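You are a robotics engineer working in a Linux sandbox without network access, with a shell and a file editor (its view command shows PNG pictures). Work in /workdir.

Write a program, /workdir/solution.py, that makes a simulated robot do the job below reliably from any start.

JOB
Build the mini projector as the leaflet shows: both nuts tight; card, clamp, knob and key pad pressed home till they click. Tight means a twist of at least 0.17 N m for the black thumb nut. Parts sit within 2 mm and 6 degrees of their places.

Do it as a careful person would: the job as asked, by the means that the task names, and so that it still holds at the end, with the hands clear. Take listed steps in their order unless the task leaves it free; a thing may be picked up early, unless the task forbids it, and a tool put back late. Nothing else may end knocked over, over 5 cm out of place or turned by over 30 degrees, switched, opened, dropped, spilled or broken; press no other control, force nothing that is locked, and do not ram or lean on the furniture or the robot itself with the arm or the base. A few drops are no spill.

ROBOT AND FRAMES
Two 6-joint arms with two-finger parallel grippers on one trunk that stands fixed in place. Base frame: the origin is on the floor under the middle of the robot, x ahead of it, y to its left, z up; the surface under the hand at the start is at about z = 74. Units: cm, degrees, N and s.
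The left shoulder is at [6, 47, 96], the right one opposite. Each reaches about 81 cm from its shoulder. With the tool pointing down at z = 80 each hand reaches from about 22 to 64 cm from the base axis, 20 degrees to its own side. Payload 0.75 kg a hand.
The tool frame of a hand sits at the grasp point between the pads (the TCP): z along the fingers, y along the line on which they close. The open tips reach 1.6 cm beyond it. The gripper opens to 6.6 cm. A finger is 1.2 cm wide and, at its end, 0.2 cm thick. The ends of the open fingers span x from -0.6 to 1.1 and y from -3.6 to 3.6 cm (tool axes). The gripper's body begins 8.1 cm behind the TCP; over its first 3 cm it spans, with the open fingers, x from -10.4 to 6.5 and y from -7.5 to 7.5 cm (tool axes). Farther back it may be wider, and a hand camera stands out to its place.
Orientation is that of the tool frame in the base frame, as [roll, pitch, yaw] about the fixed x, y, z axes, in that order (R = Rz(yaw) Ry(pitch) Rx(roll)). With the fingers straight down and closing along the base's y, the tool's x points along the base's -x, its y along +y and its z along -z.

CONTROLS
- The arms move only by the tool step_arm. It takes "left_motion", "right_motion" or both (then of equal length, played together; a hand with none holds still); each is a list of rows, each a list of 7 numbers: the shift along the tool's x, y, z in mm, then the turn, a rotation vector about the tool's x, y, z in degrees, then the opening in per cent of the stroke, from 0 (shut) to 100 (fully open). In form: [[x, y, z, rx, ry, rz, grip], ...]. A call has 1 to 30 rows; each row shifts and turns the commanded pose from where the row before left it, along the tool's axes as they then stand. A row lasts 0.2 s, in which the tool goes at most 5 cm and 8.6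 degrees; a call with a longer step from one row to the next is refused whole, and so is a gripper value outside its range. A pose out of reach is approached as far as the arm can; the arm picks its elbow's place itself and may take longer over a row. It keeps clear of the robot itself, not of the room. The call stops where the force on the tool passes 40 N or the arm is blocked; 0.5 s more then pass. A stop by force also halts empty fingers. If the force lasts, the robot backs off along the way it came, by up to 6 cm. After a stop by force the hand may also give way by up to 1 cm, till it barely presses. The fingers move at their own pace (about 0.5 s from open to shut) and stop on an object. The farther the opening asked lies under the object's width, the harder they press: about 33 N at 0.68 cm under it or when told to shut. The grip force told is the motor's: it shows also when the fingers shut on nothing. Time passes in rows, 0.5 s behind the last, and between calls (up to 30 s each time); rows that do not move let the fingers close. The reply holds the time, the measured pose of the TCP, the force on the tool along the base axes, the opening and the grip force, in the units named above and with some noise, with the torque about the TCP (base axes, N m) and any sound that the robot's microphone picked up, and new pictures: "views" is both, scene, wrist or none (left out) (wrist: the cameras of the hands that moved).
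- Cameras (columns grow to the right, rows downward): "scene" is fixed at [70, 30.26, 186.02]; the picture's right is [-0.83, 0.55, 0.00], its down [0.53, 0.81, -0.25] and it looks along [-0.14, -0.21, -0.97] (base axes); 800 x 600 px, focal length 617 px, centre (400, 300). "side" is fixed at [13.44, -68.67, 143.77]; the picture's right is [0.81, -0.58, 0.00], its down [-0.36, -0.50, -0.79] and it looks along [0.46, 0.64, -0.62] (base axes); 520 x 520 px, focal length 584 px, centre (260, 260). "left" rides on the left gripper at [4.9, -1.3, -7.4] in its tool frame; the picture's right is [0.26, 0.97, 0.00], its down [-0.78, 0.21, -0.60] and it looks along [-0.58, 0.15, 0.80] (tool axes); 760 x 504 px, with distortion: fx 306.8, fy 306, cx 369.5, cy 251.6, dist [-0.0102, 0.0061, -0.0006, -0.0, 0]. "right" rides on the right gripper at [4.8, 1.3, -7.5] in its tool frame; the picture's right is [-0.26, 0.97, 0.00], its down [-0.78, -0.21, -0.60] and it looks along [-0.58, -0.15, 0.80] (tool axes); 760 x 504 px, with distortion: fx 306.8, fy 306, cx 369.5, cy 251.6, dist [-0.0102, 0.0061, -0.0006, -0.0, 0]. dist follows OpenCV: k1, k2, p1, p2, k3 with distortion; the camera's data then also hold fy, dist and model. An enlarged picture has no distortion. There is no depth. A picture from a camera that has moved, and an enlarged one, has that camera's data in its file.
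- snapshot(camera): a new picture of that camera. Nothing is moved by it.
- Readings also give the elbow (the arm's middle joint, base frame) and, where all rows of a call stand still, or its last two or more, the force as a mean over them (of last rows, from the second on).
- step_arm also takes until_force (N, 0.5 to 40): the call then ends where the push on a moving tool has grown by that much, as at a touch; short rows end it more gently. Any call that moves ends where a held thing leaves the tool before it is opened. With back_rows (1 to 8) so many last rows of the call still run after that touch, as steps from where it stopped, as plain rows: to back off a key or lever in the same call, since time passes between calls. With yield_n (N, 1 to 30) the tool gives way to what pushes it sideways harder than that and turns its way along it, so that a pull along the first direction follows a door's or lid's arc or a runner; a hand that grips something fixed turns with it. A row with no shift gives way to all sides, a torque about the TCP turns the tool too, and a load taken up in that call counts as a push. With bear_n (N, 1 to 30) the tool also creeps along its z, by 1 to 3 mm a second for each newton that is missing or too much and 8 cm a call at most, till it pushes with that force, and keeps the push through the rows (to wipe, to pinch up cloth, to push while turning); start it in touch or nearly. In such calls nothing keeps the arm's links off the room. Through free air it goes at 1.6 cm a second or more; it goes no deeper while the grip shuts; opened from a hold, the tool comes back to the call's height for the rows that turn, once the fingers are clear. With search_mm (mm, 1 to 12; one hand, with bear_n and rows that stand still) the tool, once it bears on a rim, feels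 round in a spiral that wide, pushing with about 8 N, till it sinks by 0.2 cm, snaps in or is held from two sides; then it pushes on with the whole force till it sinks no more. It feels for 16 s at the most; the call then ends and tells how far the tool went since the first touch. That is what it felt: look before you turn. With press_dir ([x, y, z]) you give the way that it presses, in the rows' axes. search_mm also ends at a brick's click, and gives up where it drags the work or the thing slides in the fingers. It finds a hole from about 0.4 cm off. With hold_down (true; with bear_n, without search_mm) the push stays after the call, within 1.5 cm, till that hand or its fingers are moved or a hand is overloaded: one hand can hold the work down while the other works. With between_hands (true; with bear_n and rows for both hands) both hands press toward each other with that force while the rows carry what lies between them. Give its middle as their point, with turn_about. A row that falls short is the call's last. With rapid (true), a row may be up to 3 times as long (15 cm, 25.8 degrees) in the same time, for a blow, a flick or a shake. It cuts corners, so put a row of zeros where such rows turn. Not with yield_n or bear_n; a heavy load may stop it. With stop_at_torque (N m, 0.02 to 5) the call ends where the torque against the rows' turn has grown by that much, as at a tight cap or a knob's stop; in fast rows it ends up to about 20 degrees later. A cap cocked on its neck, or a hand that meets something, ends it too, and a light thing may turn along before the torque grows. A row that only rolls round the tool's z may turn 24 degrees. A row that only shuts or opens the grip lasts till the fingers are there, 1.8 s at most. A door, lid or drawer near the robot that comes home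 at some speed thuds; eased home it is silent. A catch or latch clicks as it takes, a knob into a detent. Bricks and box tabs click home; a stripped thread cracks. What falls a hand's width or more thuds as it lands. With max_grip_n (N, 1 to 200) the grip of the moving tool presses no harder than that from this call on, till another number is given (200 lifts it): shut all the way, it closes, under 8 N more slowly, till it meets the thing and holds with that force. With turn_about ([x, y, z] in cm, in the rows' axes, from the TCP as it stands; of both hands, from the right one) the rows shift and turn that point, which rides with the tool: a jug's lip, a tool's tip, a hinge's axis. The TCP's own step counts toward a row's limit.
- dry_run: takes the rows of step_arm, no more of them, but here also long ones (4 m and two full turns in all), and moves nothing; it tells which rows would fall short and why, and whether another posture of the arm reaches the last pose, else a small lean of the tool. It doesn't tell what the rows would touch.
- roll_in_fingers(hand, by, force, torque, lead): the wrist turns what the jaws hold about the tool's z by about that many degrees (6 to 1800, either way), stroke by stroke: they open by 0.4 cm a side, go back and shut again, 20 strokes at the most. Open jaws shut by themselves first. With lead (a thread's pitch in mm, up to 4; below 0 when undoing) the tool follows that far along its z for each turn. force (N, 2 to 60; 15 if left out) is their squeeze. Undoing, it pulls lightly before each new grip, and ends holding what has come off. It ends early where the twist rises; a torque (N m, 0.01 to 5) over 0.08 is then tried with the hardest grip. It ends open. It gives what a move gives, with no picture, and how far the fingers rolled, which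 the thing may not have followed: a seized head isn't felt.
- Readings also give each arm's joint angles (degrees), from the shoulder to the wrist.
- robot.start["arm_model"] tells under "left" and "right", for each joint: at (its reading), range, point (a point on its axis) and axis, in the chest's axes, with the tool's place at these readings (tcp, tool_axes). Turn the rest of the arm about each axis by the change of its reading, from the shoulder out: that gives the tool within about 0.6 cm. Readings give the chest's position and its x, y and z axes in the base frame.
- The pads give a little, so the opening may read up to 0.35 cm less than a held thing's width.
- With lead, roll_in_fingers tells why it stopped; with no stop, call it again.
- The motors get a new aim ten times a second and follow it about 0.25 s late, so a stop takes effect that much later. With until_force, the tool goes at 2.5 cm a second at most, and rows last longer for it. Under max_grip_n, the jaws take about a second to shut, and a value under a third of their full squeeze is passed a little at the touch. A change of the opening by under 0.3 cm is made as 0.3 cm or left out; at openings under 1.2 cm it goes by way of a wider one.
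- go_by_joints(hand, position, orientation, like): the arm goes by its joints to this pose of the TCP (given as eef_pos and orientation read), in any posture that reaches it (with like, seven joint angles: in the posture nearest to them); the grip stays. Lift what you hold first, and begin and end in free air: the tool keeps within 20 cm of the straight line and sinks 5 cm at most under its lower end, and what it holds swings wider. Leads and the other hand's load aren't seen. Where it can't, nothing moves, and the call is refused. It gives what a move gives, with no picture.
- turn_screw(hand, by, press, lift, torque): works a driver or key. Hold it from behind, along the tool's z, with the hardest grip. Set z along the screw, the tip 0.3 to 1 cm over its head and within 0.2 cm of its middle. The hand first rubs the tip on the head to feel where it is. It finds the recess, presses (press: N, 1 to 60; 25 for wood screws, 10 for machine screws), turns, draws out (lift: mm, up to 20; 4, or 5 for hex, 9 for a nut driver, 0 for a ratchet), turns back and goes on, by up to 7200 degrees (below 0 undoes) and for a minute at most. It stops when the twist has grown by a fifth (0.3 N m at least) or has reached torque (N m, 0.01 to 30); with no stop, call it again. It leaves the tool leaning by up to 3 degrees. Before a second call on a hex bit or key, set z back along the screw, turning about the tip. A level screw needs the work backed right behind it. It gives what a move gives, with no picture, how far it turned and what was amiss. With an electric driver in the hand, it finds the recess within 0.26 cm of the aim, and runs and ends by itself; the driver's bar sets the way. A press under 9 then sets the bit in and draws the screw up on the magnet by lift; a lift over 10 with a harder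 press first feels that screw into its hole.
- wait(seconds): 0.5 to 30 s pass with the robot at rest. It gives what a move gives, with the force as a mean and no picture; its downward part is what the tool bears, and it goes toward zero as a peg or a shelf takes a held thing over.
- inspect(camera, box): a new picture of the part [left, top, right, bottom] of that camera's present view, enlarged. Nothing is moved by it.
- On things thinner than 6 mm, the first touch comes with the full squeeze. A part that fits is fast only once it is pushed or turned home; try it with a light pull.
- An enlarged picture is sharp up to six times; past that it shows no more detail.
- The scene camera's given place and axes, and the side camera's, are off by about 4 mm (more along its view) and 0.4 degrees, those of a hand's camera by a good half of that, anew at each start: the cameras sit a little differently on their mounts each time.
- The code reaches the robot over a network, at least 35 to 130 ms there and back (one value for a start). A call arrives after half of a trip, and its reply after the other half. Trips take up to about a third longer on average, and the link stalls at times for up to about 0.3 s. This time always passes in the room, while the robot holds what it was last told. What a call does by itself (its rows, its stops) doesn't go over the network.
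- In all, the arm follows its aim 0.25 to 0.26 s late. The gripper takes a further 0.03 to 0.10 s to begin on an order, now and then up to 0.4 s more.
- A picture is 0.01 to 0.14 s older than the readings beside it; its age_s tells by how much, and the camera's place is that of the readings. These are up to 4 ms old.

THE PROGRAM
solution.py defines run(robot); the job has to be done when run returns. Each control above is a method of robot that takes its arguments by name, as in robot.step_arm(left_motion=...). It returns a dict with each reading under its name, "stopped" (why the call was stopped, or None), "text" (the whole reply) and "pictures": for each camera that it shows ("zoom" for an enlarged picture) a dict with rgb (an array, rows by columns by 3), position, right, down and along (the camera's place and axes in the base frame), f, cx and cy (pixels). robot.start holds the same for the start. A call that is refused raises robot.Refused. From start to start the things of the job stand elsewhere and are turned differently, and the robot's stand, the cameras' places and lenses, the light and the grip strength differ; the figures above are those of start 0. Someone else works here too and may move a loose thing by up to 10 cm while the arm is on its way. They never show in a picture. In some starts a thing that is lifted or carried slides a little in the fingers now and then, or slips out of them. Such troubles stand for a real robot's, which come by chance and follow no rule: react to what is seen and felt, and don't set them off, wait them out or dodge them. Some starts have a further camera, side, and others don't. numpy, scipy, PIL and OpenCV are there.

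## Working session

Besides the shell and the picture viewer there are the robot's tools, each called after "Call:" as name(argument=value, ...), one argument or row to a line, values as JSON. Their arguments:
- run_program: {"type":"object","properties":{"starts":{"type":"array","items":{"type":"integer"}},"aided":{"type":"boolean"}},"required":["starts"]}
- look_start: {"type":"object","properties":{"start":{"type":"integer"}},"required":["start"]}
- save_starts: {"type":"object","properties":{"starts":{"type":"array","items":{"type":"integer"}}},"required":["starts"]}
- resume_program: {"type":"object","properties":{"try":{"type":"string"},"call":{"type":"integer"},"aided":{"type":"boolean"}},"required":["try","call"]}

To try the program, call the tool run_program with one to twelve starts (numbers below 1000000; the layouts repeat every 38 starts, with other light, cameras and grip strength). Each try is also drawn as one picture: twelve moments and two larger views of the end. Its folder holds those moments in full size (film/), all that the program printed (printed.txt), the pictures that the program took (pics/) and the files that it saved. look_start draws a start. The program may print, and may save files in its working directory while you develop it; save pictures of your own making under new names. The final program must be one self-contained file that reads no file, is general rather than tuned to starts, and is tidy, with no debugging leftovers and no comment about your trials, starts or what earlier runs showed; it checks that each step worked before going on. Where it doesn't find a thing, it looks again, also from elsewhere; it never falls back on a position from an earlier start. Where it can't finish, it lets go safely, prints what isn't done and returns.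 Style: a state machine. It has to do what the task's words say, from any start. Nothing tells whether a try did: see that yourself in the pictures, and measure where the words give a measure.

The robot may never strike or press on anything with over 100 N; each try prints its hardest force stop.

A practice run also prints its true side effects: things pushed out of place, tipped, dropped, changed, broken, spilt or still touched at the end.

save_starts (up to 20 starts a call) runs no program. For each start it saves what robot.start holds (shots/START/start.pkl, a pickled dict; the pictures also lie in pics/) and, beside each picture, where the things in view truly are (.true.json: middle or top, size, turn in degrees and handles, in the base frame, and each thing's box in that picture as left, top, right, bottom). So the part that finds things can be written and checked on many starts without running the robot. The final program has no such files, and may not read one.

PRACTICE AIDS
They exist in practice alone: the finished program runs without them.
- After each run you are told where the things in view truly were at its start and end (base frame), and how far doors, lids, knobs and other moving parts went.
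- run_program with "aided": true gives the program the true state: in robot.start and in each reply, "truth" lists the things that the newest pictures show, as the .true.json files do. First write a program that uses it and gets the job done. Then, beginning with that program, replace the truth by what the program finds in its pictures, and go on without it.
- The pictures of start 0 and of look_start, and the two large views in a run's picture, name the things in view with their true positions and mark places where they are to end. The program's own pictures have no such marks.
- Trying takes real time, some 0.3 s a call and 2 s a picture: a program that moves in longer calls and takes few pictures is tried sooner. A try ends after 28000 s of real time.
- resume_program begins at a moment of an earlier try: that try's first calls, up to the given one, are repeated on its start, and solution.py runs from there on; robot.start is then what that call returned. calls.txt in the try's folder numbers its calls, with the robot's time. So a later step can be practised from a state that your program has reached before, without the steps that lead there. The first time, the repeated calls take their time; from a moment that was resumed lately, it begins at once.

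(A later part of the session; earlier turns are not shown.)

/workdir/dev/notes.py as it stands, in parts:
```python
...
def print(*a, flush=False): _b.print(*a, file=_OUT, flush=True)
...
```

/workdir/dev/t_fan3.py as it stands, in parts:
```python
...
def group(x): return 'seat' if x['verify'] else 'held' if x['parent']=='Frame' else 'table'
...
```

```bash
cd /workdir; cat > dev/seg.sh <<'E'
#!/bin/bash
# seg.sh RUN_startN FROMCALL TOCALL
awk -v a=$2 -v b=$3 '/^[A-Z_]+ t=/{c=substr($4,2)+0} c>=a&&c<=b' /workdir/runs/$1/log.txt | cut -c1-${4:-190}
E
chmod +x dev/seg.sh; dev/seg.sh 064_start306 378 590
```

```text
CHOOSE t=636 cpu=93 c378
   plan lens left w3.0 lean25->(29,4)25
APPROACH t=636 cpu=93 c378
   see #158 lens 0.50 d=[-0.7 -1.3 0.1] [-0.0 0.5 0.1] err [2 -2 -0]
   turns lens [0.50 0.03 0.24 0.01]
GRASP t=641 cpu=94 c381
   servo [0.9 1.0 -1.0]
   see #159 lens 0.49 d=[-0.0 -0.2 0.3] [-0.1 0.2 -0.1] err [2 -2 0]
   servo [1.8 -0.6 3.2] [1.5 -1.4 2.3]
   grip 2.84 of 3.00 f=26.5
LIFT t=649 cpu=94 c386
CARRY t=651 cpu=94 c387
   see #160 lens 0.30 d=[1.7 1.0 2.4] [1.0 -0.4 -1.6] err [5 1 0]
   see #161 chassis 0.72 d=[0.6 0.1 -0.1] [-0.2 -0.1 0.2] err [2 2 0]
CHOOSE t=659 cpu=95 c390
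   plan lens left w3.0 lean25->(29,4)25
CARRY t=659 cpu=95 c390
   see #162 lens 0.30 d=[0.5 0.2 0.3] [-0.2 -0.1 -0.3] err [5 2 1]
   see #163 chassis 0.71 d=[0.3 -0.1 0.2] [-0.1 -0.0 0.1] err [2 2 1]
INSERT t=661 cpu=95 c392
   servo [-2.1 0.4 -1.1]
   see #164 lens 0.31 d=[-2.1 -0.1 -0.6] [-0.2 0.7 -0.3] err [3 2 0]
   see #165 chassis 0.68 d=[-0.4 0.1 -0.3] [0.0 -0.1 0.1] err [2 2 0]
   servo [-0.4 0.1 -0.5] [-0.7 0.4 0.8] [-0.3 -0.1 -4.8]
   DOWN h 0.78 of 0.80 xy[-0.3 -0.3] F[2 2 7] RIM
   ROCK0 h 0.78 -> 0.45 xy[0.0 -0.6] F[4 -2 7] 
   ROCK0 h 0.45 -> 0.21 xy[0.3 -0.5] F[1 0 7] 
   see #166 lens 0.29 d=[-0.4 -0.5 6.5] [0.5 14.8 0.9] err [2 2 -0]
insert: the lens has turned in the fingers
RECOVER t=675 cpu=96 c400
CHOOSE t=678 cpu=96 c402
   plan lens left w3.0 lean25->(29,4)10
CARRY t=678 cpu=96 c402
   see #167 lens 0.40 d=[-0.6 -0.1 -0.8] [-0.2 0.6 -0.2] err [1 2 -0]
   see #168 chassis 0.72 d=[0.2 0.1 0.1] [-0.1 0.1 -0.0] err [2 2 1]
INSERT t=680 cpu=97 c404
   servo [0.7 -0.8 1.1]
   see #169 lens 0.28 d=[0.4 0.1 -0.2] [0.6 -0.3 0.0] err [2 1 -1]
   see #170 chassis 0.59 d=[-0.1 0.0 -0.2] [-0.0 -0.1 -0.1] err [2 2 0]
   servo [0.6 -0.0 -0.3] [-0.2 0.2 -1.3] [0.5 -0.8 -1.5]
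   DOWN h 0.45 of 0.80 xy[0.3 -0.9] F[2 2 2] 
   ROCK0 h 0.45 -> 0.20 xy[0.2 -1.1] F[2 1 8] 
   see #171 lens 0.26 d=[0.1 0.2 1.7] [0.3 2.8 -0.4] err [2 2 -1]
RELEASE t=690 cpu=98 c411
VERIFY t=694 cpu=98 c414
   TRUTH c415 projector lens [61.5 13.3 75.8] -> [28.6 4.8 77.7] tilt 5 yaw -92.0
   see #172 chassis 0.62 d=[-0.1 -0.2 -0.0] [-0.1 0.1 0.0] err [2 2 0]
   VERIFY #173 lens snug 0.38 loose 0.42 lead +0.055 [-0.4 1.4 2.9] [-1.6 2.6 -1.1] bare 0.12
   see #174 chassis 0.54 d=[-0.2 0.1 0.0] [-0.1 -0.2 -0.1] err [2 2 0]
   VERIFY #175 lens snug 0.38 loose 0.50 lead +0.091 [0.0 1.7 3.2] [18.5 2.8 -2.4] bare 0.14
   see #176 chassis 0.66 d=[0.2 0.2 0.1] [0.0 0.0 -0.1] err [2 2 1]
   VERIFY #177 lens snug 0.44 loose 0.50 lead +0.064 [-0.4 1.4 1.9] [-6.7 4.4 -1.7] bare 0.06
   see #178 chassis 0.56 d=[-0.1 0.0 -0.1] [-0.1 -0.1 -0.1] err [2 2 0]
   VERIFY #179 lens snug 0.45 loose 0.50 lead +0.066 [0.2 1.3 2.5] [-7.6 3.5 -1.6] bare 0.14
   SEATED lens [-2.0 -1.1 3.2] OFF
CHOOSE t=720 cpu=113 c422
   plan clamp right w4.8 lean45->(32,-32)45 + right w4.8 lean102->(31,5)12
APPROACH t=736 cpu=115 c424
   see #180 clamp 0.61 d=[-1.0 3.3 -1.5] [0.6 -0.7 0.7] err [-1 2 -1]
   turns clamp [0.62 0.44 0.37 0.41]
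GRASP t=746 cpu=116 c428
   servo [0.5 -1.2 -2.3]
   see #181 clamp 0.53 d=[0.3 -0.7 -1.6] [0.1 -0.2 0.2] err [0 -0 -2]
   servo [0.0 -0.5 -0.4] [-0.7 0.6 -0.4]
   grip 4.72 of 4.80 f=22.6
LIFT t=753 cpu=116 c433
CARRY t=755 cpu=116 c434
   see #182 clamp 0.56 d=[-0.1 0.2 0.2] [-0.6 0.0 0.0] err [-1 1 -2]
SET_DOWN t=761 cpu=116 c437
   servo [-0.1 0.3 3.5] [-0.6 -0.0 0.6] [-0.3 0.2 -0.9]
RELEASE t=766 cpu=116 c440
CHOOSE t=769 cpu=116 c442
   plan clamp right w4.8 lean12->(31,5)12
APPROACH t=769 cpu=116 c442
   TRUTH c444 yellow lens clamp [56.6 -3.7 74.6] -> [32.2 -32.3 76.4] tilt 0 yaw 0.0
   see #183 clamp 0.77 d=[0.2 -1.6 -0.7] [0.1 0.2 -0.4] err [-1 1 -1]
   turns clamp [0.77 0.00]
GRASP t=771 cpu=117 c445
   servo [0.5 -0.7 -0.3]
   see #184 clamp 0.53 d=[0.3 0.6 -1.7] [-0.1 -0.5 -0.1] err [-1 2 -2]
   servo [-0.3 0.5 0.5] [-0.9 1.1 -0.0]
   grip 4.72 of 4.80 f=22.0
LIFT t=778 cpu=117 c450
CARRY t=780 cpu=117 c451
   see #185 clamp 0.48 d=[-0.1 -0.2 -0.4] [-0.3 0.0 0.0] err [1 1 2]
   see #186 chassis 0.45 d=[-0.7 0.7 3.4] [0.4 0.4 -0.1] err [1 2 4]
INSERT t=784 cpu=118 c453
   servo [0.6 -0.4 -0.7]
   see #187 clamp 0.43 d=[0.1 0.0 -0.0] [-0.1 0.8 -0.1] err [-0 2 2]
   see #188 chassis 0.54 d=[-0.6 0.4 1.5] [0.2 0.5 0.3] err [-0 2 2]
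   servo [0.5 -0.6 -0.7] [-0.2 -0.1 1.0] [-0.4 -0.5 -3.5]
   DOWN h 0.75 of 0.90 xy[-0.5 -0.6] F[-2 -3 9] RIM
   ROCK0 h 0.75 -> 0.15 xy[0.4 0.1] F[1 3 6] 
   see #189 clamp 0.39 d=[0.2 -0.2 -0.1] [-0.7 0.1 0.2] err [-0 3 1]
PRESS t=794 cpu=118 c460
   press 10 h 0.14 F[1 3 6] 
   press 15 h 0.11 F[2 2 15] 
   TEXT c462 heard: snap
   press 20 h 0.02 F[6 8 19] CLICK
   press 0 h 0.02 F[6 8 19] CLICK
RELEASE t=797 cpu=118 c462
VERIFY t=801 cpu=118 c465
   SEATED clamp [-0.0 -1.0 1.0]
CHOOSE t=801 cpu=118 c465
   plan cover right w1.3 lean0->(56,-36)0 + right w1.3 lean25->(33,11)25
APPROACH t=801 cpu=119 c465
   TRUTH c468 yellow lens clamp [32.2 -32.3 76.4] -> [31.2 4.7 77.2] tilt 0 yaw 89.0
   see #190 cover 0.64 d=[2.1 -3.6 -2.4] [-0.3 0.1 0.1] err [-2 -4 -2]
   turns cover [0.67 0.46]
GRASP t=810 cpu=119 c469
   servo [-1.6 0.8 -1.0]
   see #191 cover 0.59 d=[0.5 0.3 -2.0] [-0.1 0.2 0.1] err [-2 -3 -2]
   servo [-0.4 0.6 -0.3] [-0.5 0.4 -0.7]
   grip 1.37 of 1.28 f=24.2
LIFT t=816 cpu=120 c474
   see #192 cover 0.59 d=[0.1 -0.2 -1.3] [-0.2 0.1 0.2] err [-2 -4 -2]
CARRY t=819 cpu=120 c476
   see #193 cover 0.61 d=[0.0 0.0 -0.1] [-0.0 0.0 0.0] err [-2 -4 -2]
SET_DOWN t=826 cpu=120 c479
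   servo [0.4 0.5 0.9] [0.3 0.6 0.9] [-0.1 0.6 -1.0]
RELEASE t=830 cpu=120 c482
CHOOSE t=833 cpu=120 c484
   plan cover right w1.3 lean25->(33,11)25
APPROACH t=833 cpu=120 c484
   TRUTH c486 white projector cover [56.8 -33.1 77.4] -> [56.3 -35.7 77.4] tilt 0 yaw 121.0
   see #194 cover 0.64 d=[0.1 1.1 -1.1] [-0.0 -0.2 -0.2] err [-3 -3 -1]
   turns cover [0.64 0.47]
GRASP t=835 cpu=121 c487
   servo [-0.6 -0.8 -1.0]
   see #195 cover 0.59 d=[0.5 -0.0 -2.1] [-0.2 0.2 -0.1] err [-2 -3 -2]
   servo [-0.1 -0.4 -1.1] [-0.4 0.1 0.1]
   grip 1.37 of 1.28 f=27.4
LIFT t=842 cpu=121 c492
   see #196 cover 0.56 d=[-0.1 -0.1 -0.6] [-0.4 0.3 -0.0] err [-2 -4 -1]
CARRY t=844 cpu=121 c494
   see #197 cover 0.57 d=[0.1 -0.0 -0.1] [-0.1 -0.2 0.0] err [1 2 3]
   see #198 chassis 0.60 d=[0.8 0.4 0.7] [0.0 0.2 0.4] err [1 2 2]
INSERT t=859 cpu=123 c499
   servo [-1.1 1.8 2.0]
   see #199 cover 0.49 d=[-0.0 0.0 0.0] [-0.1 0.1 -0.0] err [1 -1 1]
   servo [-0.2 -0.9 1.5] [-0.4 -1.2 0.6] [0.3 -0.1 0.4] [0.1 -0.5 -0.1] [-0.3 -1.9 -7.5]
   DOWN h 1.45 of 1.20 xy[-0.9 -2.6] F[-1 -0 7] RIM
   ROCK0 h 1.45 -> 1.44 xy[-0.0 -1.2] F[0 1 8] 
   ROCK1 h 1.44 -> 0.47 xy[0.5 3.0] F[2 6 2] 
   ROCK1 h 0.47 -> 0.18 xy[0.1 1.3] F[0 2 7] 
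   see #200 cover 0.41 d=[-0.7 0.8 0.3] [0.0 1.3 0.4] err [-0 0 1]
RELEASE t=879 cpu=124 c510
VERIFY t=883 cpu=124 c513
   TRUTH c514 white projector cover [56.3 -35.7 77.4] -> [33.4 10.5 79.2] tilt 1 yaw -91.0
   see #201 chassis 0.00 d=[-0.0 0.0 -0.0] [0.0 0.0 0.0] err [2 2 1]
   VERIFY #202 cover snug 0.56 loose 0.64 lead +0.086 [-0.1 -0.9 3.3] [0.1 1.7 -0.2] bare 0.04
   see #203 chassis 0.00 d=[-0.0 0.0 -0.0] [0.0 0.0 0.0] err [2 2 1]
   VERIFY #204 cover snug 0.56 loose 0.64 lead +0.083 [0.1 -1.8 3.0] [0.0 2.0 -0.2] bare 0.03
   see #205 chassis 0.00 d=[-0.0 0.0 -0.0] [0.0 0.0 0.0] err [2 2 1]
   VERIFY #206 cover snug 0.55 loose 0.62 lead +0.079 [-0.4 -0.8 3.2] [0.3 1.5 -0.1] bare 0.02
   see #207 chassis 0.30 d=[-1.3 -1.1 -0.1] [-0.3 0.0 -0.3] err [0 0 1]
   VERIFY #208 cover snug 0.57 loose 0.64 lead +0.077 [0.3 -0.7 3.1] [-0.0 1.7 0.0] bare 0.01
verify: the cover does not sit in its place
RECOVER t=910 cpu=140 c521
CHOOSE t=919 cpu=140 c523
   plan cover left w1.3 lean2->(33,10)0
APPROACH t=929 cpu=140 c525
   see #209 chassis 0.00 d=[-0.0 0.0 -0.0] [0.0 0.0 0.0] err [1 1 1]
   see #210 cover 0.65 d=[0.8 1.0 -1.7] [-0.0 -0.9 0.0] err [1 0 1]
GRASP t=937 cpu=140 c529
   servo [-0.4 0.4 -0.7]
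   see #211 chassis 0.00 d=[0.0 0.0 -0.0] [0.0 0.0 0.0] err [1 1 1]
   see #212 cover 0.67 d=[-0.1 0.0 -1.0] [0.0 0.1 0.1] err [1 0 -0]
   servo [-0.7 0.1 0.3] [0.1 0.5 1.5]
   grip 1.37 of 1.28 f=25.8
LIFT t=943 cpu=141 c534
   see #213 cover 0.56 d=[-0.1 0.2 -0.5] [0.0 0.0 0.3] err [1 -0 -1]
CARRY t=945 cpu=141 c536
   see #214 cover 0.60 d=[0.0 -0.0 -0.1] [-0.1 -0.1 -0.0] err [1 -2 -1]
   see #215 chassis 0.46 d=[0.3 -0.7 -0.3] [0.1 -0.2 0.0] err [1 0 1]
INSERT t=951 cpu=143 c540
   servo [1.9 0.6 1.3]
   see #216 cover 0.56 d=[-0.0 0.0 0.0] [0.0 0.0 0.0] err [1 0 -0]
   servo [0.1 -0.7 0.6] [-1.0 -0.4 0.3] [-0.9 -0.2 -0.4] [-0.8 -0.5 0.3] [-0.5 -0.3 0.2]
   DOWN h 0.68 of 1.20 xy[-0.5 -0.6] F[1 0 -0] 
   servo [-1.2 -0.4 -3.6]
   see #217 cover 0.54 d=[-0.5 0.2 0.1] [0.3 0.9 -0.2] err [1 -0 -1]
RELEASE t=961 cpu=143 c549
VERIFY t=965 cpu=143 c552
   see #218 chassis 0.00 d=[-0.0 0.0 -0.0] [0.0 0.0 0.0] err [1 0 1]
   VERIFY #219 cover snug 0.61 loose 0.62 lead +0.015 [0.5 0.6 1.0] [0.2 1.4 0.3] bare 0.06
   see #220 chassis 0.31 d=[-0.8 -0.1 0.1] [0.1 0.4 -0.2] err [0 0 1]
   VERIFY #221 cover snug 0.64 loose 0.65 lead +0.016 [1.1 0.9 1.1] [0.1 1.0 0.2] bare 0.01
   SEATED cover [-1.0 1.0 1.5]
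CHOOSE t=971 cpu=147 c555
   plan nut left w2.2 lean0->(38,2)0
APPROACH t=971 cpu=148 c555
   see #222 nut 0.43 d=[0.2 0.0 -1.7] [0.1 0.2 7.0] err [-0 -0 -2]
   turns nut [0.00]
GRASP t=979 cpu=148 c558
   servo [-1.1 -0.1 -2.3]
   see #223 nut 0.50 d=[0.2 -0.0 -1.9] [0.3 0.2 1.8] err [-0 0 -2]
   servo [-0.4 0.8 -1.1] [-0.1 0.1 -0.5]
   grip 2.05 of 2.20 f=26.5
LIFT t=985 cpu=148 c563
CARRY t=988 cpu=148 c564
   see #224 nut 0.41 d=[-0.7 0.1 -1.7] [-0.7 -6.3 -0.1] err [-0 -1 -1]
   see #225 projector 0.57 d=[1.0 0.2 0.5] [-0.1 1.6 0.3] 
INSERT t=992 cpu=148 c566
   servo [2.1 -0.3 0.5]
   see #226 nut 0.41 d=[-0.2 0.0 -0.3] [-0.4 -2.3 0.0] err [-1 -1 -1]
   see #227 projector 0.62 d=[-0.3 0.0 0.1] [0.0 1.2 0.2] 
   servo [1.2 -1.5 3.6] [1.4 -0.6 2.1] [0.4 0.9 -2.1]
   DOWN h 0.70 of 1.00 xy[0.4 0.8] F[-2 0 1] 
   ROCK0 h 0.70 -> 0.35 xy[0.3 -0.1] F[-2 1 1] 
   see #228 nut 0.42 d=[-0.2 -0.1 -0.1] [-1.5 -1.5 0.2] err [-0 -0 -1]
RELEASE t=1002 cpu=149 c573
SCREW t=1003 cpu=149 c574
   TRUTH c577 black thumb nut [32.6 -3.2 74.6] -> [38.3 2.1 81.2] tilt 0 yaw 106.0
   see #229 projector 0.48 d=[-0.2 0.5 0.1] [-0.1 1.0 0.4] 
   servo [-0.2 0.1 0.8]
   stroke 319.17 twist 0.02 z 82.25 q6 -159 open 2.09 f 26.7 F[2 -2 0] [0.26 -0.24 2.10] 
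   see #230 projector 0.49 d=[-1.4 -0.5 -0.1] [-0.0 0.9 -0.5] 
   stroke 638.36 twist 0.01 z 82.44 q6 -159 open 2.05 f 27.0 F[-1 1 -0] [0.11 0.09 2.31] 
   see #231 projector 0.50 d=[-0.3 -0.2 -0.0] [-0.2 0.7 1.1] 
   servo [-1.4 1.3 -3.4] [-0.7 0.8 -1.1]
   stroke 957.41 twist 0.04 z 82.34 q6 -159 open 2.09 f 27.2 F[3 -2 -0] [-0.01 0.07 2.22] 
   see #232 projector 0.49 d=[1.3 0.8 0.0] [0.1 0.6 0.1] 
   servo [0.7 0.4 1.2] [-1.2 -0.7 0.7]
   stroke 1276.27 twist 0.05 z 82.12 q6 -159 open 2.09 f 26.5 F[0 -3 0] [0.18 0.31 2.01] 
   see #233 projector 0.53 d=[-0.1 1.6 -0.2] [0.1 0.7 1.6] 
   stroke 1595.57 twist 0.02 z 82.34 q6 -159 open 2.05 f 26.8 F[0 -1 -7] [0.10 0.09 2.26] 
   see #234 projector 0.57 d=[1.0 0.4 0.1] [0.1 0.5 0.2] 
   servo [-1.4 0.9 -3.4] [-2.6 -0.1 -3.1] [-1.3 -1.0 -2.5] [-0.7 -0.6 1.3]
   stroke 1914.61 twist 0.06 z 81.92 q6 -159 open 2.09 f 27.1 F[-2 2 5] [0.22 0.04 1.85] 
   see #235 projector 0.56 d=[0.1 1.3 0.2] [0.2 0.3 0.1] 
   TEXT c628 heard: pop | stopped in row 16 (left hand): the torque grew by the amount asked; the commanded pose is now the measured one
   servo [0.7 -1.1 -1.2] [-0.3 2.0 -1.6] [0.8 -0.5 -1.7]
   stroke 2071.68 twist -0.05 z 82.36 q6 3 open 2.05 f 27.0 F[0 -2 0] [-0.03 0.42 2.30]  the torque grew by the amount asked; th
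   stroke 2071.68 twist 0.07 z 82.36 q6 1 open 2.05 f 27.3 F[-0 1 0] [-0.02 0.42 2.30] 
   stroke 2071.68 twist 0.04 z 82.36 q6 -2 open 2.05 f 27.5 F[1 -0 0] [0.00 0.42 2.30] 
   stroke 2071.68 twist 0.04 z 82.36 q6 -4 open 2.05 f 27.2 F[-1 -1 0] [0.02 0.42 2.30] 
   stroke 2071.68 twist 0.03 z 82.36 q6 -7 open 2.05 f 27.0 F[1 -1 -0] [0.04 0.42 2.30] 
   see #236 projector 0.50 d=[-2.2 -0.6 -1.4] [0.0 -0.8 -0.7] 
   TEXT c639 stopped in row 14 (left hand): the torque grew by the amount asked; the commanded pose is now the measured one
   servo [0.4 0.1 -1.2]
   stroke 2206.31 twist -0.24 z 82.21 q6 25 open 2.05 f 26.7 F[-0 0 1] [-0.05 0.16 2.17]  the torque grew by the amount asked; th
   stroke 2206.31 twist 0.17 z 82.21 q6 25 open 2.02 f 27.1 F[-0 0 -1] [-0.05 0.16 2.16] 
   stroke 2206.31 twist 0.22 z 82.21 q6 22 open 2.05 f 27.0 F[-1 0 -0] [-0.07 0.16 2.17] 
   stroke 2206.31 twist 0.23 z 82.20 q6 20 open 2.05 f 27.3 F[-1 -1 3] [-0.07 0.16 2.16] 
```

```bash
cd /workdir; grep -l "heard: pop" runs/0[4-6]*/log.txt; grep -H "SEATED lens" runs/0[4-6]*/log.txt | sed 's/.*runs.//;s/.log.txt://' | awk '{gsub(/[\[\]]/,""); if ($6>1.5 || $6<-1.5) print}' ; grep -h "SEATED lens" runs/0[4-6]*/log.txt | wc -l; grep -c "lens has turned" runs/0[4-6]*/log.txt | grep -v ":0" | wc -l; sed -n '/^def lens/,/^def /p;/^def chassis/,/^def /p;/^def clamp/,/^def /p' src/30_parts.py; grep -n '"lens"\|"clamp"' src/*.py; cd dev; python sheet.py 064_start306:164,166,169,171,173,175,177,179,187
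```

```text
runs/064_start306/log.txt
runs/064_start372/log.txt
064_start306   SEATED lens -2.0 -1.1 3.2 OFF
064_start372   SEATED lens 1.0 -1.1 3.2 OFF
81
8
def chassis():
    solids = [box(9.1, 5.8, (0, FLOOR), (71, 71, 73))]
    for T in (np.eye(4), turn(2, 180)):
        solids += [box(9.5, (5.82, 6.2), (0, RIM), GREY).moved(T), box((9.12, 9.5), 5.82, (0, RIM), GREY).moved(T)]
    for x, y, half_x, half_y, top in ((-7.7, 2.4, 1.035, 2.535, 1.8), (-4.74, 2.4, 1.335, 2.535, 1.5),
                                      (3.7, -2.1, 0.335, 0.635, 1.7), (7.9, -2.1, 0.335, 0.635, 1.7),
                                      (1.3, -3.5, 1.135, 1.535, 1.5), (-6.6, -3.3, 0.635, 2.035, 2.0)):
        solids += pocket(shift(x, y), half_x, half_y, 0.275, (FLOOR, top), LEAD, GREY)
    solids += plate_guides(shift(-0.3, 2.4), (-2.1, -0.7, 0.7, 2.1), 2.535)
    solids += plate_guides(shift(5.8, 2.4) @ turn(2, 45), (0,), 2.835)
    for y in (-3.475, -4.715):
        solids += saddle(shift(5.8, y), (FLOOR, 1.9, 3.4), GREY)
    for x, y in ((-4.8, -4.9), (-1.0, -2.6)):
        solids += [disc(0.45, (FLOOR, 1.3), GREY, x, y, 16), lathe([(0.2, 1.3), (0.2, 1.95), (0.11, 2.1)], GREY, x, y, 10)]
    solids += [disc(0.3, (FLOOR, 1.3), GREY, x, y, 14) for x, y in ((-4.8, -2.1), (-1.0, -4.9))]
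    return solids + posts()


def lamp():
def lens():
    black, glass = (62, 62, 64), (85, 80, 150)
    rings = ((1.465, (-1.81, 3.1), black, False), (1.79, (0.37, 0.81), (175, 140, 50), False), (1.775, (0.36, 0.82), black, False),
             (1.76, (-3.1, -1.81), black, False), (1.2, (3.1, 3.11), glass, True), (1.25, (-3.11, -3.1), glass, True))
    return [disc(r, span, colour, sides=36, ghost=ghost).moved(shift(z=1.75) @ turn(0, -90)) for r, span, colour, ghost in rings]


def clamp():
def clamp():
    return [box(2.4, 0.6, (4.2, 4.8), YELLOW)] + [box(x, 0.6, (0, 4.2), YELLOW) for x in ((1.8, 2.4), (-2.4, -1.8))]


def cover():
src/30_parts.py:274:    "cradle": Kind(cradle(), sites=[("lens", shift(z=0.67))]),
src/30_parts.py:286:    "lens": Kind(lens(), [shift(z=1.75) @ turn(1, angle) @ shift(z=-1.75) for angle in range(0, 360, 20)],
src/30_parts.py:288:    "clamp": Kind(clamp(), HALF_TURN, [(0, (0, 0, 3.9), 4.8, 0), (1, (0, 0, 4.35), 1.2, 0.4), (2, (0, 0, 4.5), 0.6, 0.8),
src/30_parts.py:318:    step("lens", *LENS_SEAT, 0.8),
src/30_parts.py:319:    step("clamp", 5.8, -2.1, FLOOR, 0.9, "click"),
```

View /tmp/s.png

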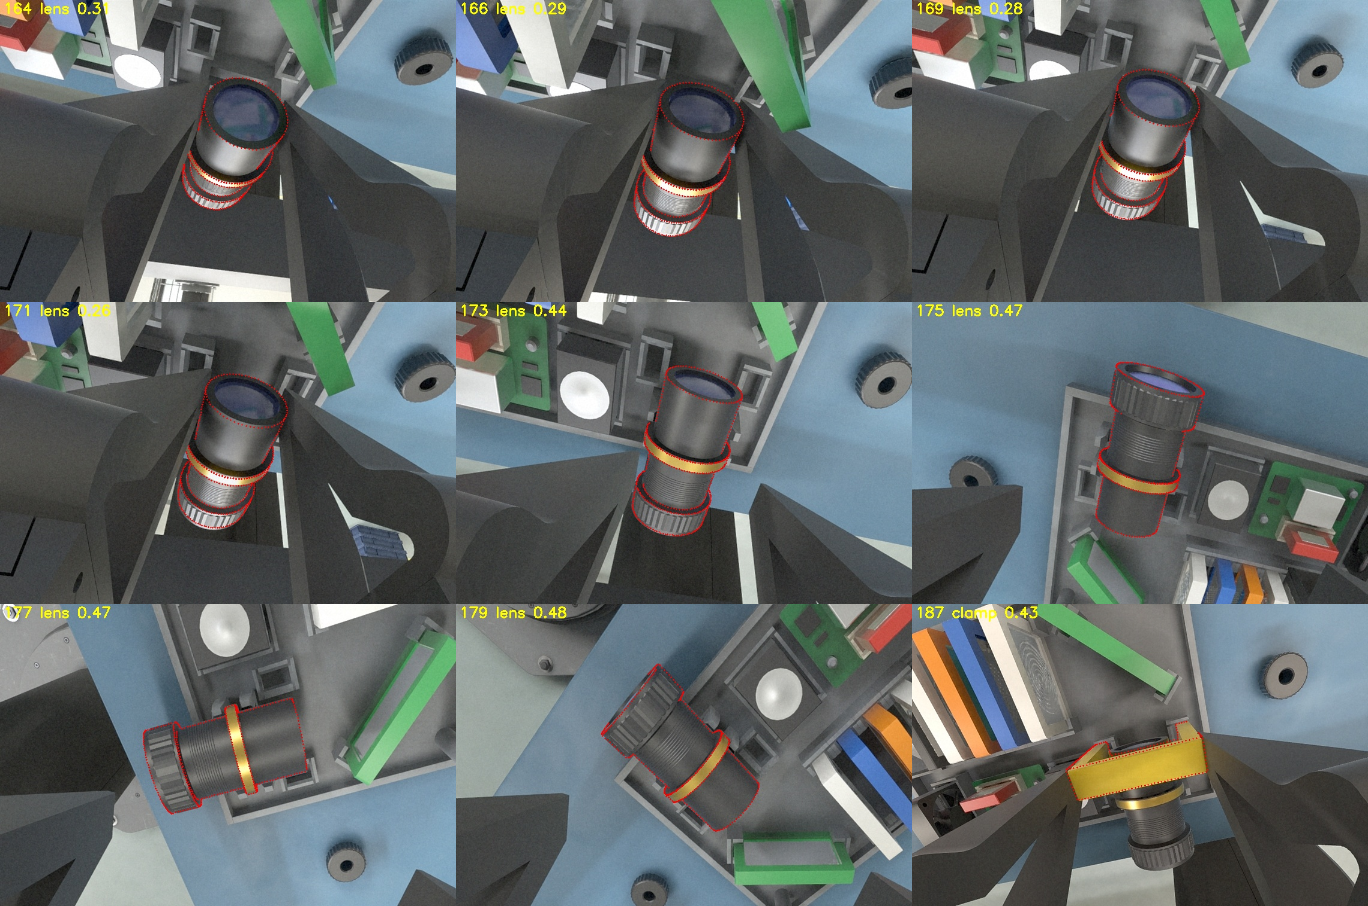

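```bash
cd /workdir; export OMP_NUM_THREADS=1 OPENBLAS_NUM_THREADS=1; cat > dev/leads.py <<'E'
# last lead of each seat check, with the true offset
import glob,re,sys,collections,numpy as np
R=collections.defaultdict(list)
for f in sorted(glob.glob('/workdir/runs/0[5-9]*_start*/log.txt')):
    if int(f.split('/')[-2][:3])<53: continue
    seq=[]
    for l in open(f):
        m=re.match(r'   VERIFY #\d+ (.+) snug ([\d.]+) loose ([\d.]+) lead ([+\d.-]+) \[(.*?)\] \[(.*?)\]',l)
        if m: seq.append((m.group(1),float(m.group(4)),m.group(5),float(m.group(2))))
        m=re.match(r'   SEATED (.+) \[(.*)\]',l)
        if seq and (m or l.startswith('verify:') or l.startswith('CHOOSE')):
            R[seq[0][0]].append(([s[1] for s in seq],f.split('/')[-2],m.group(2) if m else 'REJ' if l.startswith('verify') else '?',seq[-1][2])); seq=[]
for n,rows in R.items():
    last=np.array([r[0][-1] for r in rows]); print(n,len(rows),np.percentile(last,[50,75,90]).round(3))
    for r in sorted(rows,key=lambda r:-r[0][-1]):
        if r[0][-1]>float(sys.argv[1]): print('     ',*r)
E
python dev/leads.py 0.03; sed -n '/^def saddle/,/^def /p' src/*.py; sed -n 284,325p src/30_parts.py; grep -n "LENS_SEAT" src/30_parts.py
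```

```text
board 30 [0. 0. 0.]
speaker 28 [-0.002  0.     0.028]
funnel 28 [0. 0. 0.]
lamp 28 [0. 0. 0.]
      [0.0, 0.032] 064_start331 -1.0 0.0 -0.0 3.0 -0.3 1.0
orange plate 28 [0.    0.005 0.017]
white plate 57 [0.021 0.031 0.041]
      [0.0, 0.056, 0.079, 0.078] 053_start220 REJ -0.7 0.4 2.8
      [0.048, 0.085, 0.072, 0.06] 064_start372 0.0 0.0 -0.0 -0.3 -0.7 1.9
      [0.227, 0.066, 0.062, 0.053] 054_start232 -0.1 0.3 0.0 -0.9 1.4 4.1
      [0.107, 0.08, 0.055, 0.052] 054_start234 0.2 0.6 -0.0 0.3 -0.3 2.3
      [0.183, 0.155, 0.101, 0.048] 064_start310 1.0 0.0 -0.0 -0.1 0.7 9.5
      [0.032, 0.043, 0.044] 064_start372 -0.0 0.0 0.0 -0.1 0.4 3.2
      [0.058, 0.038, 0.039] 054_start236 -0.5 -0.2 0.0 -0.2 -0.3 2.2
      [-0.056, 0.045, 0.038] 064_start356 -0.1 0.2 -0.0 -0.0 -0.8 1.8
      [0.127, 0.097, 0.036] 054_start234 0.1 0.2 -0.0 0.2 0.2 2.8
      [0.038, 0.034] 053_start224 0.7 -0.9 0.0 -0.8 0.2 2.3
      [0.0, 0.043, 0.034] 054_start230 1.0 -1.0 0.0 -0.3 -0.6 1.7
      [-0.094, 0.036, 0.034] 064_start306 0.0 -1.0 0.0 -0.5 -0.2 2.2
      [0.011, 0.033] 064_start300 0.0 -0.0 0.0 -0.6 -0.2 3.1
      [-0.013, 0.032] 053_start220 -0.0 0.0 0.0 -0.5 0.3 1.8
      [0.0, 0.031] 054_start233 -0.4 0.3 -0.0 0.1 0.3 1.9
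blue plate 29 [0.016 0.027 0.038]
      [-0.09, 0.045, 0.064, 0.081] 054_start230 REJ 0.0 -0.2 3.7
      [0.197, 0.129, 0.053, 0.057] 054_start234 0.2 0.2 0.0 -1.4 -0.9 2.8
      [0.04, 0.045, 0.074, 0.051] 064_start381 0.7 -0.3 -0.0 0.3 -0.6 1.7
      [0.06, 0.063, 0.035] 064_start318 -0.7 -0.0 0.0 0.0 -1.7 1.5
      [0.138, 0.093, 0.032] 054_start226 -0.4 -0.8 -0.0 -0.9 -2.3 1.9
      [0.028, 0.031] 056_start238 0.3 -0.3 0.0 -0.9 0.3 3.0
fan 28 [0.    0.005 0.015]
      [0.287, 0.124, 0.041] 064_start306 -1.0 -0.0 0.0 -2.3 1.0 6.5
      [0.075, 0.034] 064_start331 -1.0 1.0 -0.0 -0.7 0.5 3.0
mirror 28 [0.    0.    0.015]
      [0.026, 0.034] 054_start225 -0.1 -0.0 0.0 -0.1 1.1 1.3
lens 28 [0. 0. 0.]
      [0.055, 0.091, 0.064, 0.066] 064_start306 -2.0 -1.1 3.2 0.2 1.3 2.5
      [0.088, 0.035] 064_start372 1.0 -1.1 3.2 -0.6 -1.2 1.8
cover 29 [0.    0.013 0.019]
      [0.086, 0.083, 0.079, 0.077] 064_start306 REJ 0.3 -0.7 3.1
      [0.032, 0.032] 054_start230 1.0 -1.0 -0.5 -0.3 -3.0 1.6
def saddle(T, z, colour):
    """A bar with two horns that holds the lens barrel; z gives its foot, its top and the horns' top."""
    horn = Solid([(x, s * y, h) for x, y, h in ((1.535, 0.3, z[0]), (1.93, 0.3, z[0]), (1.93, 0.3, z[2]),
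                                                (1.535, 0.3, z[2] - 0.2), (1.7, 0.3, z[2])) for s in (1, -1)], colour)
    return [box(1.535, 0.3, z[:2], colour).moved(T), horn.moved(T), horn.moved(T @ turn(2, 180))]


def posts():
    "mirror": plate_kind((65, 150, 80), (160, 130, 135), 2.8),
    "fan": Kind(fan(), HALF_TURN, [(1, (0, 0, 3.0), 4.0, 0), (0, (0, 0, 3.3), 1.2, 1.0), (2, (0, 0, 2.0), 4.0, 1.0)]),
    "lens": Kind(lens(), [shift(z=1.75) @ turn(1, angle) @ shift(z=-1.75) for angle in range(0, 360, 20)],
                 [(0, (0, 2.35, 1.45), 3.0, 0), (0, (0, -2.45, 1.45), 3.52, 0.2), (0, (0, -0.72, 1.45), 3.0, 0.3)]),
    "clamp": Kind(clamp(), HALF_TURN, [(0, (0, 0, 3.9), 4.8, 0), (1, (0, 0, 4.35), 1.2, 0.4), (2, (0, 0, 4.5), 0.6, 0.8),
                                       (0, (0, 0, 1.0), 4.8, 2.0)] + [
        (0, (x, 0, z), 0.6, 1.5) for x in (2.1, -2.1) for z in (0.8, 2.8)], usual=2),
    "nut": Kind(nut(), ROUND, [(0, (0, 0, 0.7), 2.2, 0), (0, (0, 0, 0.9), 2.2, 0.8), (2, (0.7, 0, 0.8), 0.8, 1.5)]),
    "keypad": Kind(keypad(), HALF_TURN, block_pinches(3.8, 1.82, 1.45, 0.9)),
    "knob": Kind(knob(), ROUND, [(0, (0, 0, 0.6), 2.72, 0), (2, (0, 0, 0.7), 1.4, 1.5)]),
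}
PAIRS = ("white plate", "nut")


Step = collections.namedtuple("Step", "name host seat depth finish")


def step(name, x, y, z, depth, finish=None, yaw=0, host="chassis"):
    """A part's seat in its host's frame, and how far it slides down its guides."""
    return Step(name, host, shift(x, y, z) @ turn(2, yaw), depth, finish)


LEAFLET_STEPS = (
    step("board", -2.9, -3.5, 1.3, 0.8),
    step("speaker", 1.3, -3.5, FLOOR, 0.7),
    step("card", -0.4, 1.1, 0.19, 0.72, "click", host="board"),
    step("funnel", -4.74, 2.4, FLOOR, 0.7),
    step("lamp", -7.7, 2.4, FLOOR, 1.0),
    step("orange plate", -1.0, 2.4, FLOOR, 1.6),
    step("white plate", -2.4, 2.4, FLOOR, 1.6),
    step("white plate", 1.8, 2.4, FLOOR, 1.6),
    step("blue plate", 0.4, 2.4, FLOOR, 1.6),
    step("fan", -6.6, -3.3, FLOOR, 1.2),
    step("mirror", 5.8, 2.4, FLOOR, 1.6, yaw=45),
    step("lens", *LENS_SEAT, 0.8),
    step("clamp", 5.8, -2.1, FLOOR, 0.9, "click"),
    step("cover", 0, 0, RIM, 1.2),
    step("nut", *POSTS[0], RIM + LID, 1.0, "screw", host="projector"),
    step("nut", *POSTS[1], RIM + LID, 1.0, "screw", host="projector"),
    step("keypad", -3.0, 3.9, RIM + LID, 0.5, "click", host="projector"),
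    step("knob", 5.8, -3.4, RIM + LID, 0.9, "click", host="projector"),
)
10:LID, LENS_SEAT = 4.5, (5.8, -4.69, 1.63)
127:        solid.moved(shift(*LENS_SEAT)) for solid in lens() if solid.points[:, 1].min() + LENS_SEAT[1] < -6.3]
318:    step("lens", *LENS_SEAT, 0.8),
```

```bash
cd /workdir; dev/seg.sh 064_start372 440 475 | grep -v "^   servo"; echo ......; dev/seg.sh 064_start372 665 760
```

```text
RELEASE t=828 cpu=122 c448
VERIFY t=832 cpu=122 c451
   TRUTH c452 green framed mirror [51.1 31.4 76.8] -> [36.2 -5.8 77.0] tilt 0 yaw 135.0
   see #175 chassis 0.65 d=[-0.6 0.4 -0.8] [0.1 -0.1 0.1] err [-3 -0 -0]
   VERIFY #176 mirror snug 0.63 loose 0.64 lead +0.000 [-0.3 0.6 0.2] [-0.3 0.4 -0.3] bare 0.06
   see #177 chassis 0.65 d=[0.1 -0.1 0.0] [-0.0 0.0 -0.1] err [-3 -0 0]
   VERIFY #178 mirror snug 0.62 loose 0.63 lead +0.000 [-0.0 0.6 0.2] [0.4 -0.3 0.2] bare 0.09
   SEATED mirror [-1.0 -1.0 0.0]
CHOOSE t=835 cpu=124 c454
   plan lens right w3.0 lean32->(29,-5)25
APPROACH t=846 cpu=124 c456
   see #179 lens 0.48 d=[-0.7 0.5 -0.4] [0.1 0.1 0.2] err [-2 -1 -1]
   turns lens [0.49 0.02 0.09 0.02]
GRASP t=855 cpu=125 c460
   see #180 lens 0.54 d=[0.0 0.3 -0.0] [-0.1 0.0 -0.3] err [-2 -0 -0]
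   grip 2.83 of 3.00 f=32.9
LIFT t=867 cpu=126 c468
CARRY t=869 cpu=126 c469
   see #181 lens 0.50 d=[-1.9 -0.5 -0.3] [-0.8 0.9 1.0] err [-2 0 -1]
   see #182 chassis 0.60 d=[0.5 0.2 -0.2] [-0.3 0.0 -0.4] err [-3 0 0]
INSERT t=872 cpu=126 c471
   see #183 lens 0.48 d=[-0.1 -0.0 0.1] [-0.2 -0.2 0.1] err [-2 -0 -0]
   see #184 chassis 0.52 d=[0.7 -0.2 0.1] [-0.1 -0.2 -0.2] err [-2 -0 0]
   DOWN h 0.39 of 0.80 xy[0.6 1.6] F[-0 0 -0] 
   ROCK0 h 0.28 -> 0.20 xy[-0.2 1.5] F[1 -2 8] 
   see #185 lens 0.44 d=[-0.1 0.0 1.0] [-0.1 1.4 0.0] err [-2 -1 -0]
......
GRASP t=1206 cpu=152 c669
   servo [0.2 0.9 -0.9]
   see #231 nut 0.60 d=[-0.1 0.0 -0.2] [-0.1 0.3 0.5] err [230 -286 -60]
   servo [-1.2 -0.7 -1.3] [-2.0 -0.6 -1.6] [2.2 -0.1 3.6] [1.8 1.2 1.6]
   grip 2.09 of 2.20 f=32.4
LIFT t=1215 cpu=152 c676
CARRY t=1218 cpu=152 c677
   see #232 nut 0.35 d=[-0.2 0.1 -0.6] [-2.8 1.2 -0.2] err [66 138 31]
SET_DOWN t=1222 cpu=152 c680
   servo [0.0 -0.7 -1.7] [0.6 -1.4 -1.9] [0.6 -2.2 -1.6]
RELEASE t=1227 cpu=152 c683
CHOOSE t=1231 cpu=152 c685
   plan nut left w2.2 lean0->(29,8)1
APPROACH t=1242 cpu=152 c688
   see #233 nut 0.40 d=[0.9 0.3 -1.4] [-0.3 0.3 -0.6] err [66 138 -61]
   turns nut [0.00]
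GRASP t=1251 cpu=153 c692
   servo [-0.5 -4.1 3.8]
   see #234 nut 0.42 d=[2.0 -0.6 0.0] [0.1 0.5 0.3] err [68 137 -60]
   servo [2.2 -3.3 4.1] [-0.2 -0.5 0.9]
   grip 2.03 of 2.20 f=32.8
LIFT t=1258 cpu=153 c697
CARRY t=1261 cpu=153 c698
   see #235 nut 0.45 d=[-0.3 0.2 -2.6] [-1.4 0.2 0.1] err [-85 171 48]
   see #236 projector 0.58 d=[-0.2 0.2 -0.1] [-0.1 -0.8 -0.4] 
INSERT t=1263 cpu=153 c700
   servo [-0.7 3.0 0.1]
   see #237 nut 0.41 d=[0.3 0.0 -0.6] [-0.9 1.2 0.4] err [-82 173 23]
   see #238 projector 0.58 d=[0.1 -0.2 -0.5] [-0.0 -0.6 -0.1] 
   servo [-0.4 0.2 0.1] [-0.6 0.8 -0.4] [0.5 1.5 -2.5]
   DOWN h 0.75 of 1.00 xy[0.4 1.6] F[-2 -0 10] 
   ROCK0 h 0.75 -> 0.74 xy[0.8 1.1] F[1 1 10] 
   ROCK1 h 0.74 -> 0.74 xy[1.2 1.0] F[1 -2 11] 
   ROCK2 h 0.74 -> 0.69 xy[2.2 0.2] F[-1 0 17] 
   see #239 nut 0.43 d=[0.3 0.0 0.1] [-0.2 -1.9 0.1] err [-88 174 8]
RELEASE t=1280 cpu=154 c709
SCREW t=1281 cpu=154 c710
   TEXT c711 heard: thud
   see #240 projector 0.81 d=[-0.4 -0.7 0.0] [-0.1 -0.1 -0.2] 
screw: the nut is not tight yet
   servo [2.1 -2.8 3.2] [-0.2 -0.2 0.2]
RECOVER t=1293 cpu=154 c719
CHOOSE t=1295 cpu=154 c721
SURVEY t=1295 cpu=154 c721
   enter projector 0.56 [32.9 -0.7] -95
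CHOOSE t=1303 cpu=155 c725
SCREW t=1303 cpu=155 c725
   see #241 projector 0.82 d=[0.5 -0.3 -0.1] [0.1 0.1 -0.1] 
   see #242 nut 0.02 d=[3.1 -0.2 0.1] [0.3 1.1 -0.1] err [-86 173 8]
   see #243 nut 0.06 d=[-16.9 -1.4 4.2] [2.1 13.6 -0.3] err [-106 172 12]
screw: the nut does not show on its stud
RECOVER t=1314 cpu=156 c729
CHOOSE t=1317 cpu=156 c731
SURVEY t=1317 cpu=156 c731
   see #244 stand 0.60 d=[-2.3 2.7 4.2] [-0.0 0.4 0.1] 
   RIVALS #245 nut   | tilt -1 true 0 [37.4, -9.5, 80.6]
   see #246 projector 0.55 d=[-0.4 0.7 2.7] [-0.1 0.1 -0.0] 
   see #247 stand 0.48 d=[-2.2 2.3 5.5] [-0.1 0.2 -0.0] 
   see #248 keypad 0.60 d=[-0.1 0.5 1.1] [0.2 -0.2 0.2] 
   RIVALS #249 nut r2:0.14 r2:0.13 r2:0.12 r2:0.12 [25.4 -5.3 79.9] | tilt 120 true 0 [37.4, -9.5, 80.6]
   see #250 stand 0.63 d=[-1.4 1.7 2.5] [-0.0 0.3 0.1] 
   RIVALS #251 nut r2:0.13 r2:0.13 r2:0.12 r2:0.12 [29.8 17.2 75.6] | tilt 86 true 0 [37.4, -9.5, 80.6]
   see #252 projector 0.51 d=[0.1 0.0 0.6] [-0.2 0.0 0.0] 
   RIVALS #253 nut r1:0.10 r1:0.09 r2:0.07 r1:0.06 [25.7 -3.1 76.3] | tilt 144 true 0 [37.4, -9.5, 80.6]
   see #254 projector 0.49 d=[0.2 0.2 0.4] [-0.2 -0.0 -0.0] 
   RIVALS #255 nut r2:0.33 r2:0.31 r2:0.29 r2:0.17 [25.4 -4.6 81.0] | tilt 83 true 0 [37.4, -9.5, 80.6]
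CHOOSE t=1325 cpu=172 c742
EXAMINE t=1325 cpu=173 c742
   see #256 projector 0.46 d=[-0.1 0.1 -1.6] [-0.3 -0.9 0.1] 
   RIVALS #257 nut r2:0.39 r2:0.36 r2:0.34 r2:0.19 [25.3 -6.7 79.8] | tilt 107 true 0 [37.4, -9.5, 80.6]
   see #258 projector 0.54 d=[-0.1 0.3 -0.1] [0.0 -0.3 0.1] 
   RIVALS #259 nut r2:0.24 r2:0.23 r2:0.22 r2:0.13 [25.6 -5.8 79.3] | tilt 73 true 0 [37.4, -9.5, 80.6]
   see #260 projector 0.50 d=[0.4 0.7 -0.5] [0.4 -0.4 0.0] 
   RIVALS #261 nut r2:0.21 r2:0.20 r2:0.15 r2:0.15 [25.5 -6.3 79.2] | tilt 75 true 0 [37.4, -9.5, 80.6]
   see #262 projector 0.34 d=[1.6 0.2 0.3] [0.5 -0.4 -0.6] 
   RIVALS #263 nut r2:0.18 r2:0.16 [25.7 -6.4 78.7] | tilt 110 true 0 [37.4, -9.5, 80.6]
   see #264 projector 0.46 d=[-1.2 -0.5 -2.0] [0.1 -0.3 0.6] 
   see #265 keypad 0.60 d=[0.2 0.7 0.1] [0.1 -0.4 0.3] 
   RIVALS #266 nut r2:0.15 [25.9 -6.3 78.4] | tilt 65 true 0 [37.4, -9.5, 80.6]
CHOOSE t=1394 cpu=198 c754
choose: no way to take the nut
RECOVER t=1394 cpu=211 c754
CHOOSE t=1416 cpu=211 c756
EXAMINE t=1416 cpu=211 c756
   see #267 projector 0.50 d=[-0.6 0.3 -0.5] [-0.1 -0.4 0.2] 
   RIVALS #268 nut r2:0.34 r2:0.31 r2:0.26 r2:0.25 [25.5 -5.7 79.5] | tilt 73 true 0 [37.4, -9.5, 80.6]
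   see #269 projector 0.54 d=[-0.6 0.1 0.4] [-0.3 -0.1 0.3] 
   RIVALS #270 nut r2:0.17 r2:0.16 r2:0.15 r2:0.14 [25.6 -5.8 79.5] | tilt 75 true 0 [37.4, -9.5, 80.6]
   see #271 projector 0.49 d=[0.3 0.5 -0.1] [0.4 -0.2 0.1] 
   RIVALS #272 nut r2:0.24 r2:0.23 r2:0.23 r2:0.17 [25.5 -6.4 79.2] | tilt 73 true 0 [37.4, -9.5, 80.6]
   see #273 projector 0.38 d=[0.9 -0.1 -0.0] [0.3 -0.2 -0.4] 
   RIVALS #274 nut r2:0.18 r2:0.16 [25.6 -6.5 79.1] | tilt 108 true 0 [37.4, -9.5, 80.6]
   see #275 projector 0.47 d=[0.0 -0.4 -1.1] [0.1 -0.2 0.1] 
   see #276 cradle 0.65 d=[0.6 0.1 0.7] [-0.0 -0.7 0.1] 
   see #277 keypad 0.61 d=[-0.3 0.3 -0.1] [0.1 -0.4 0.5] 
   RIVALS #278 nut r2:0.17 r2:0.17 [25.8 -6.2 78.6] | tilt 115 true 0 [37.4, -9.5, 80.6]
```

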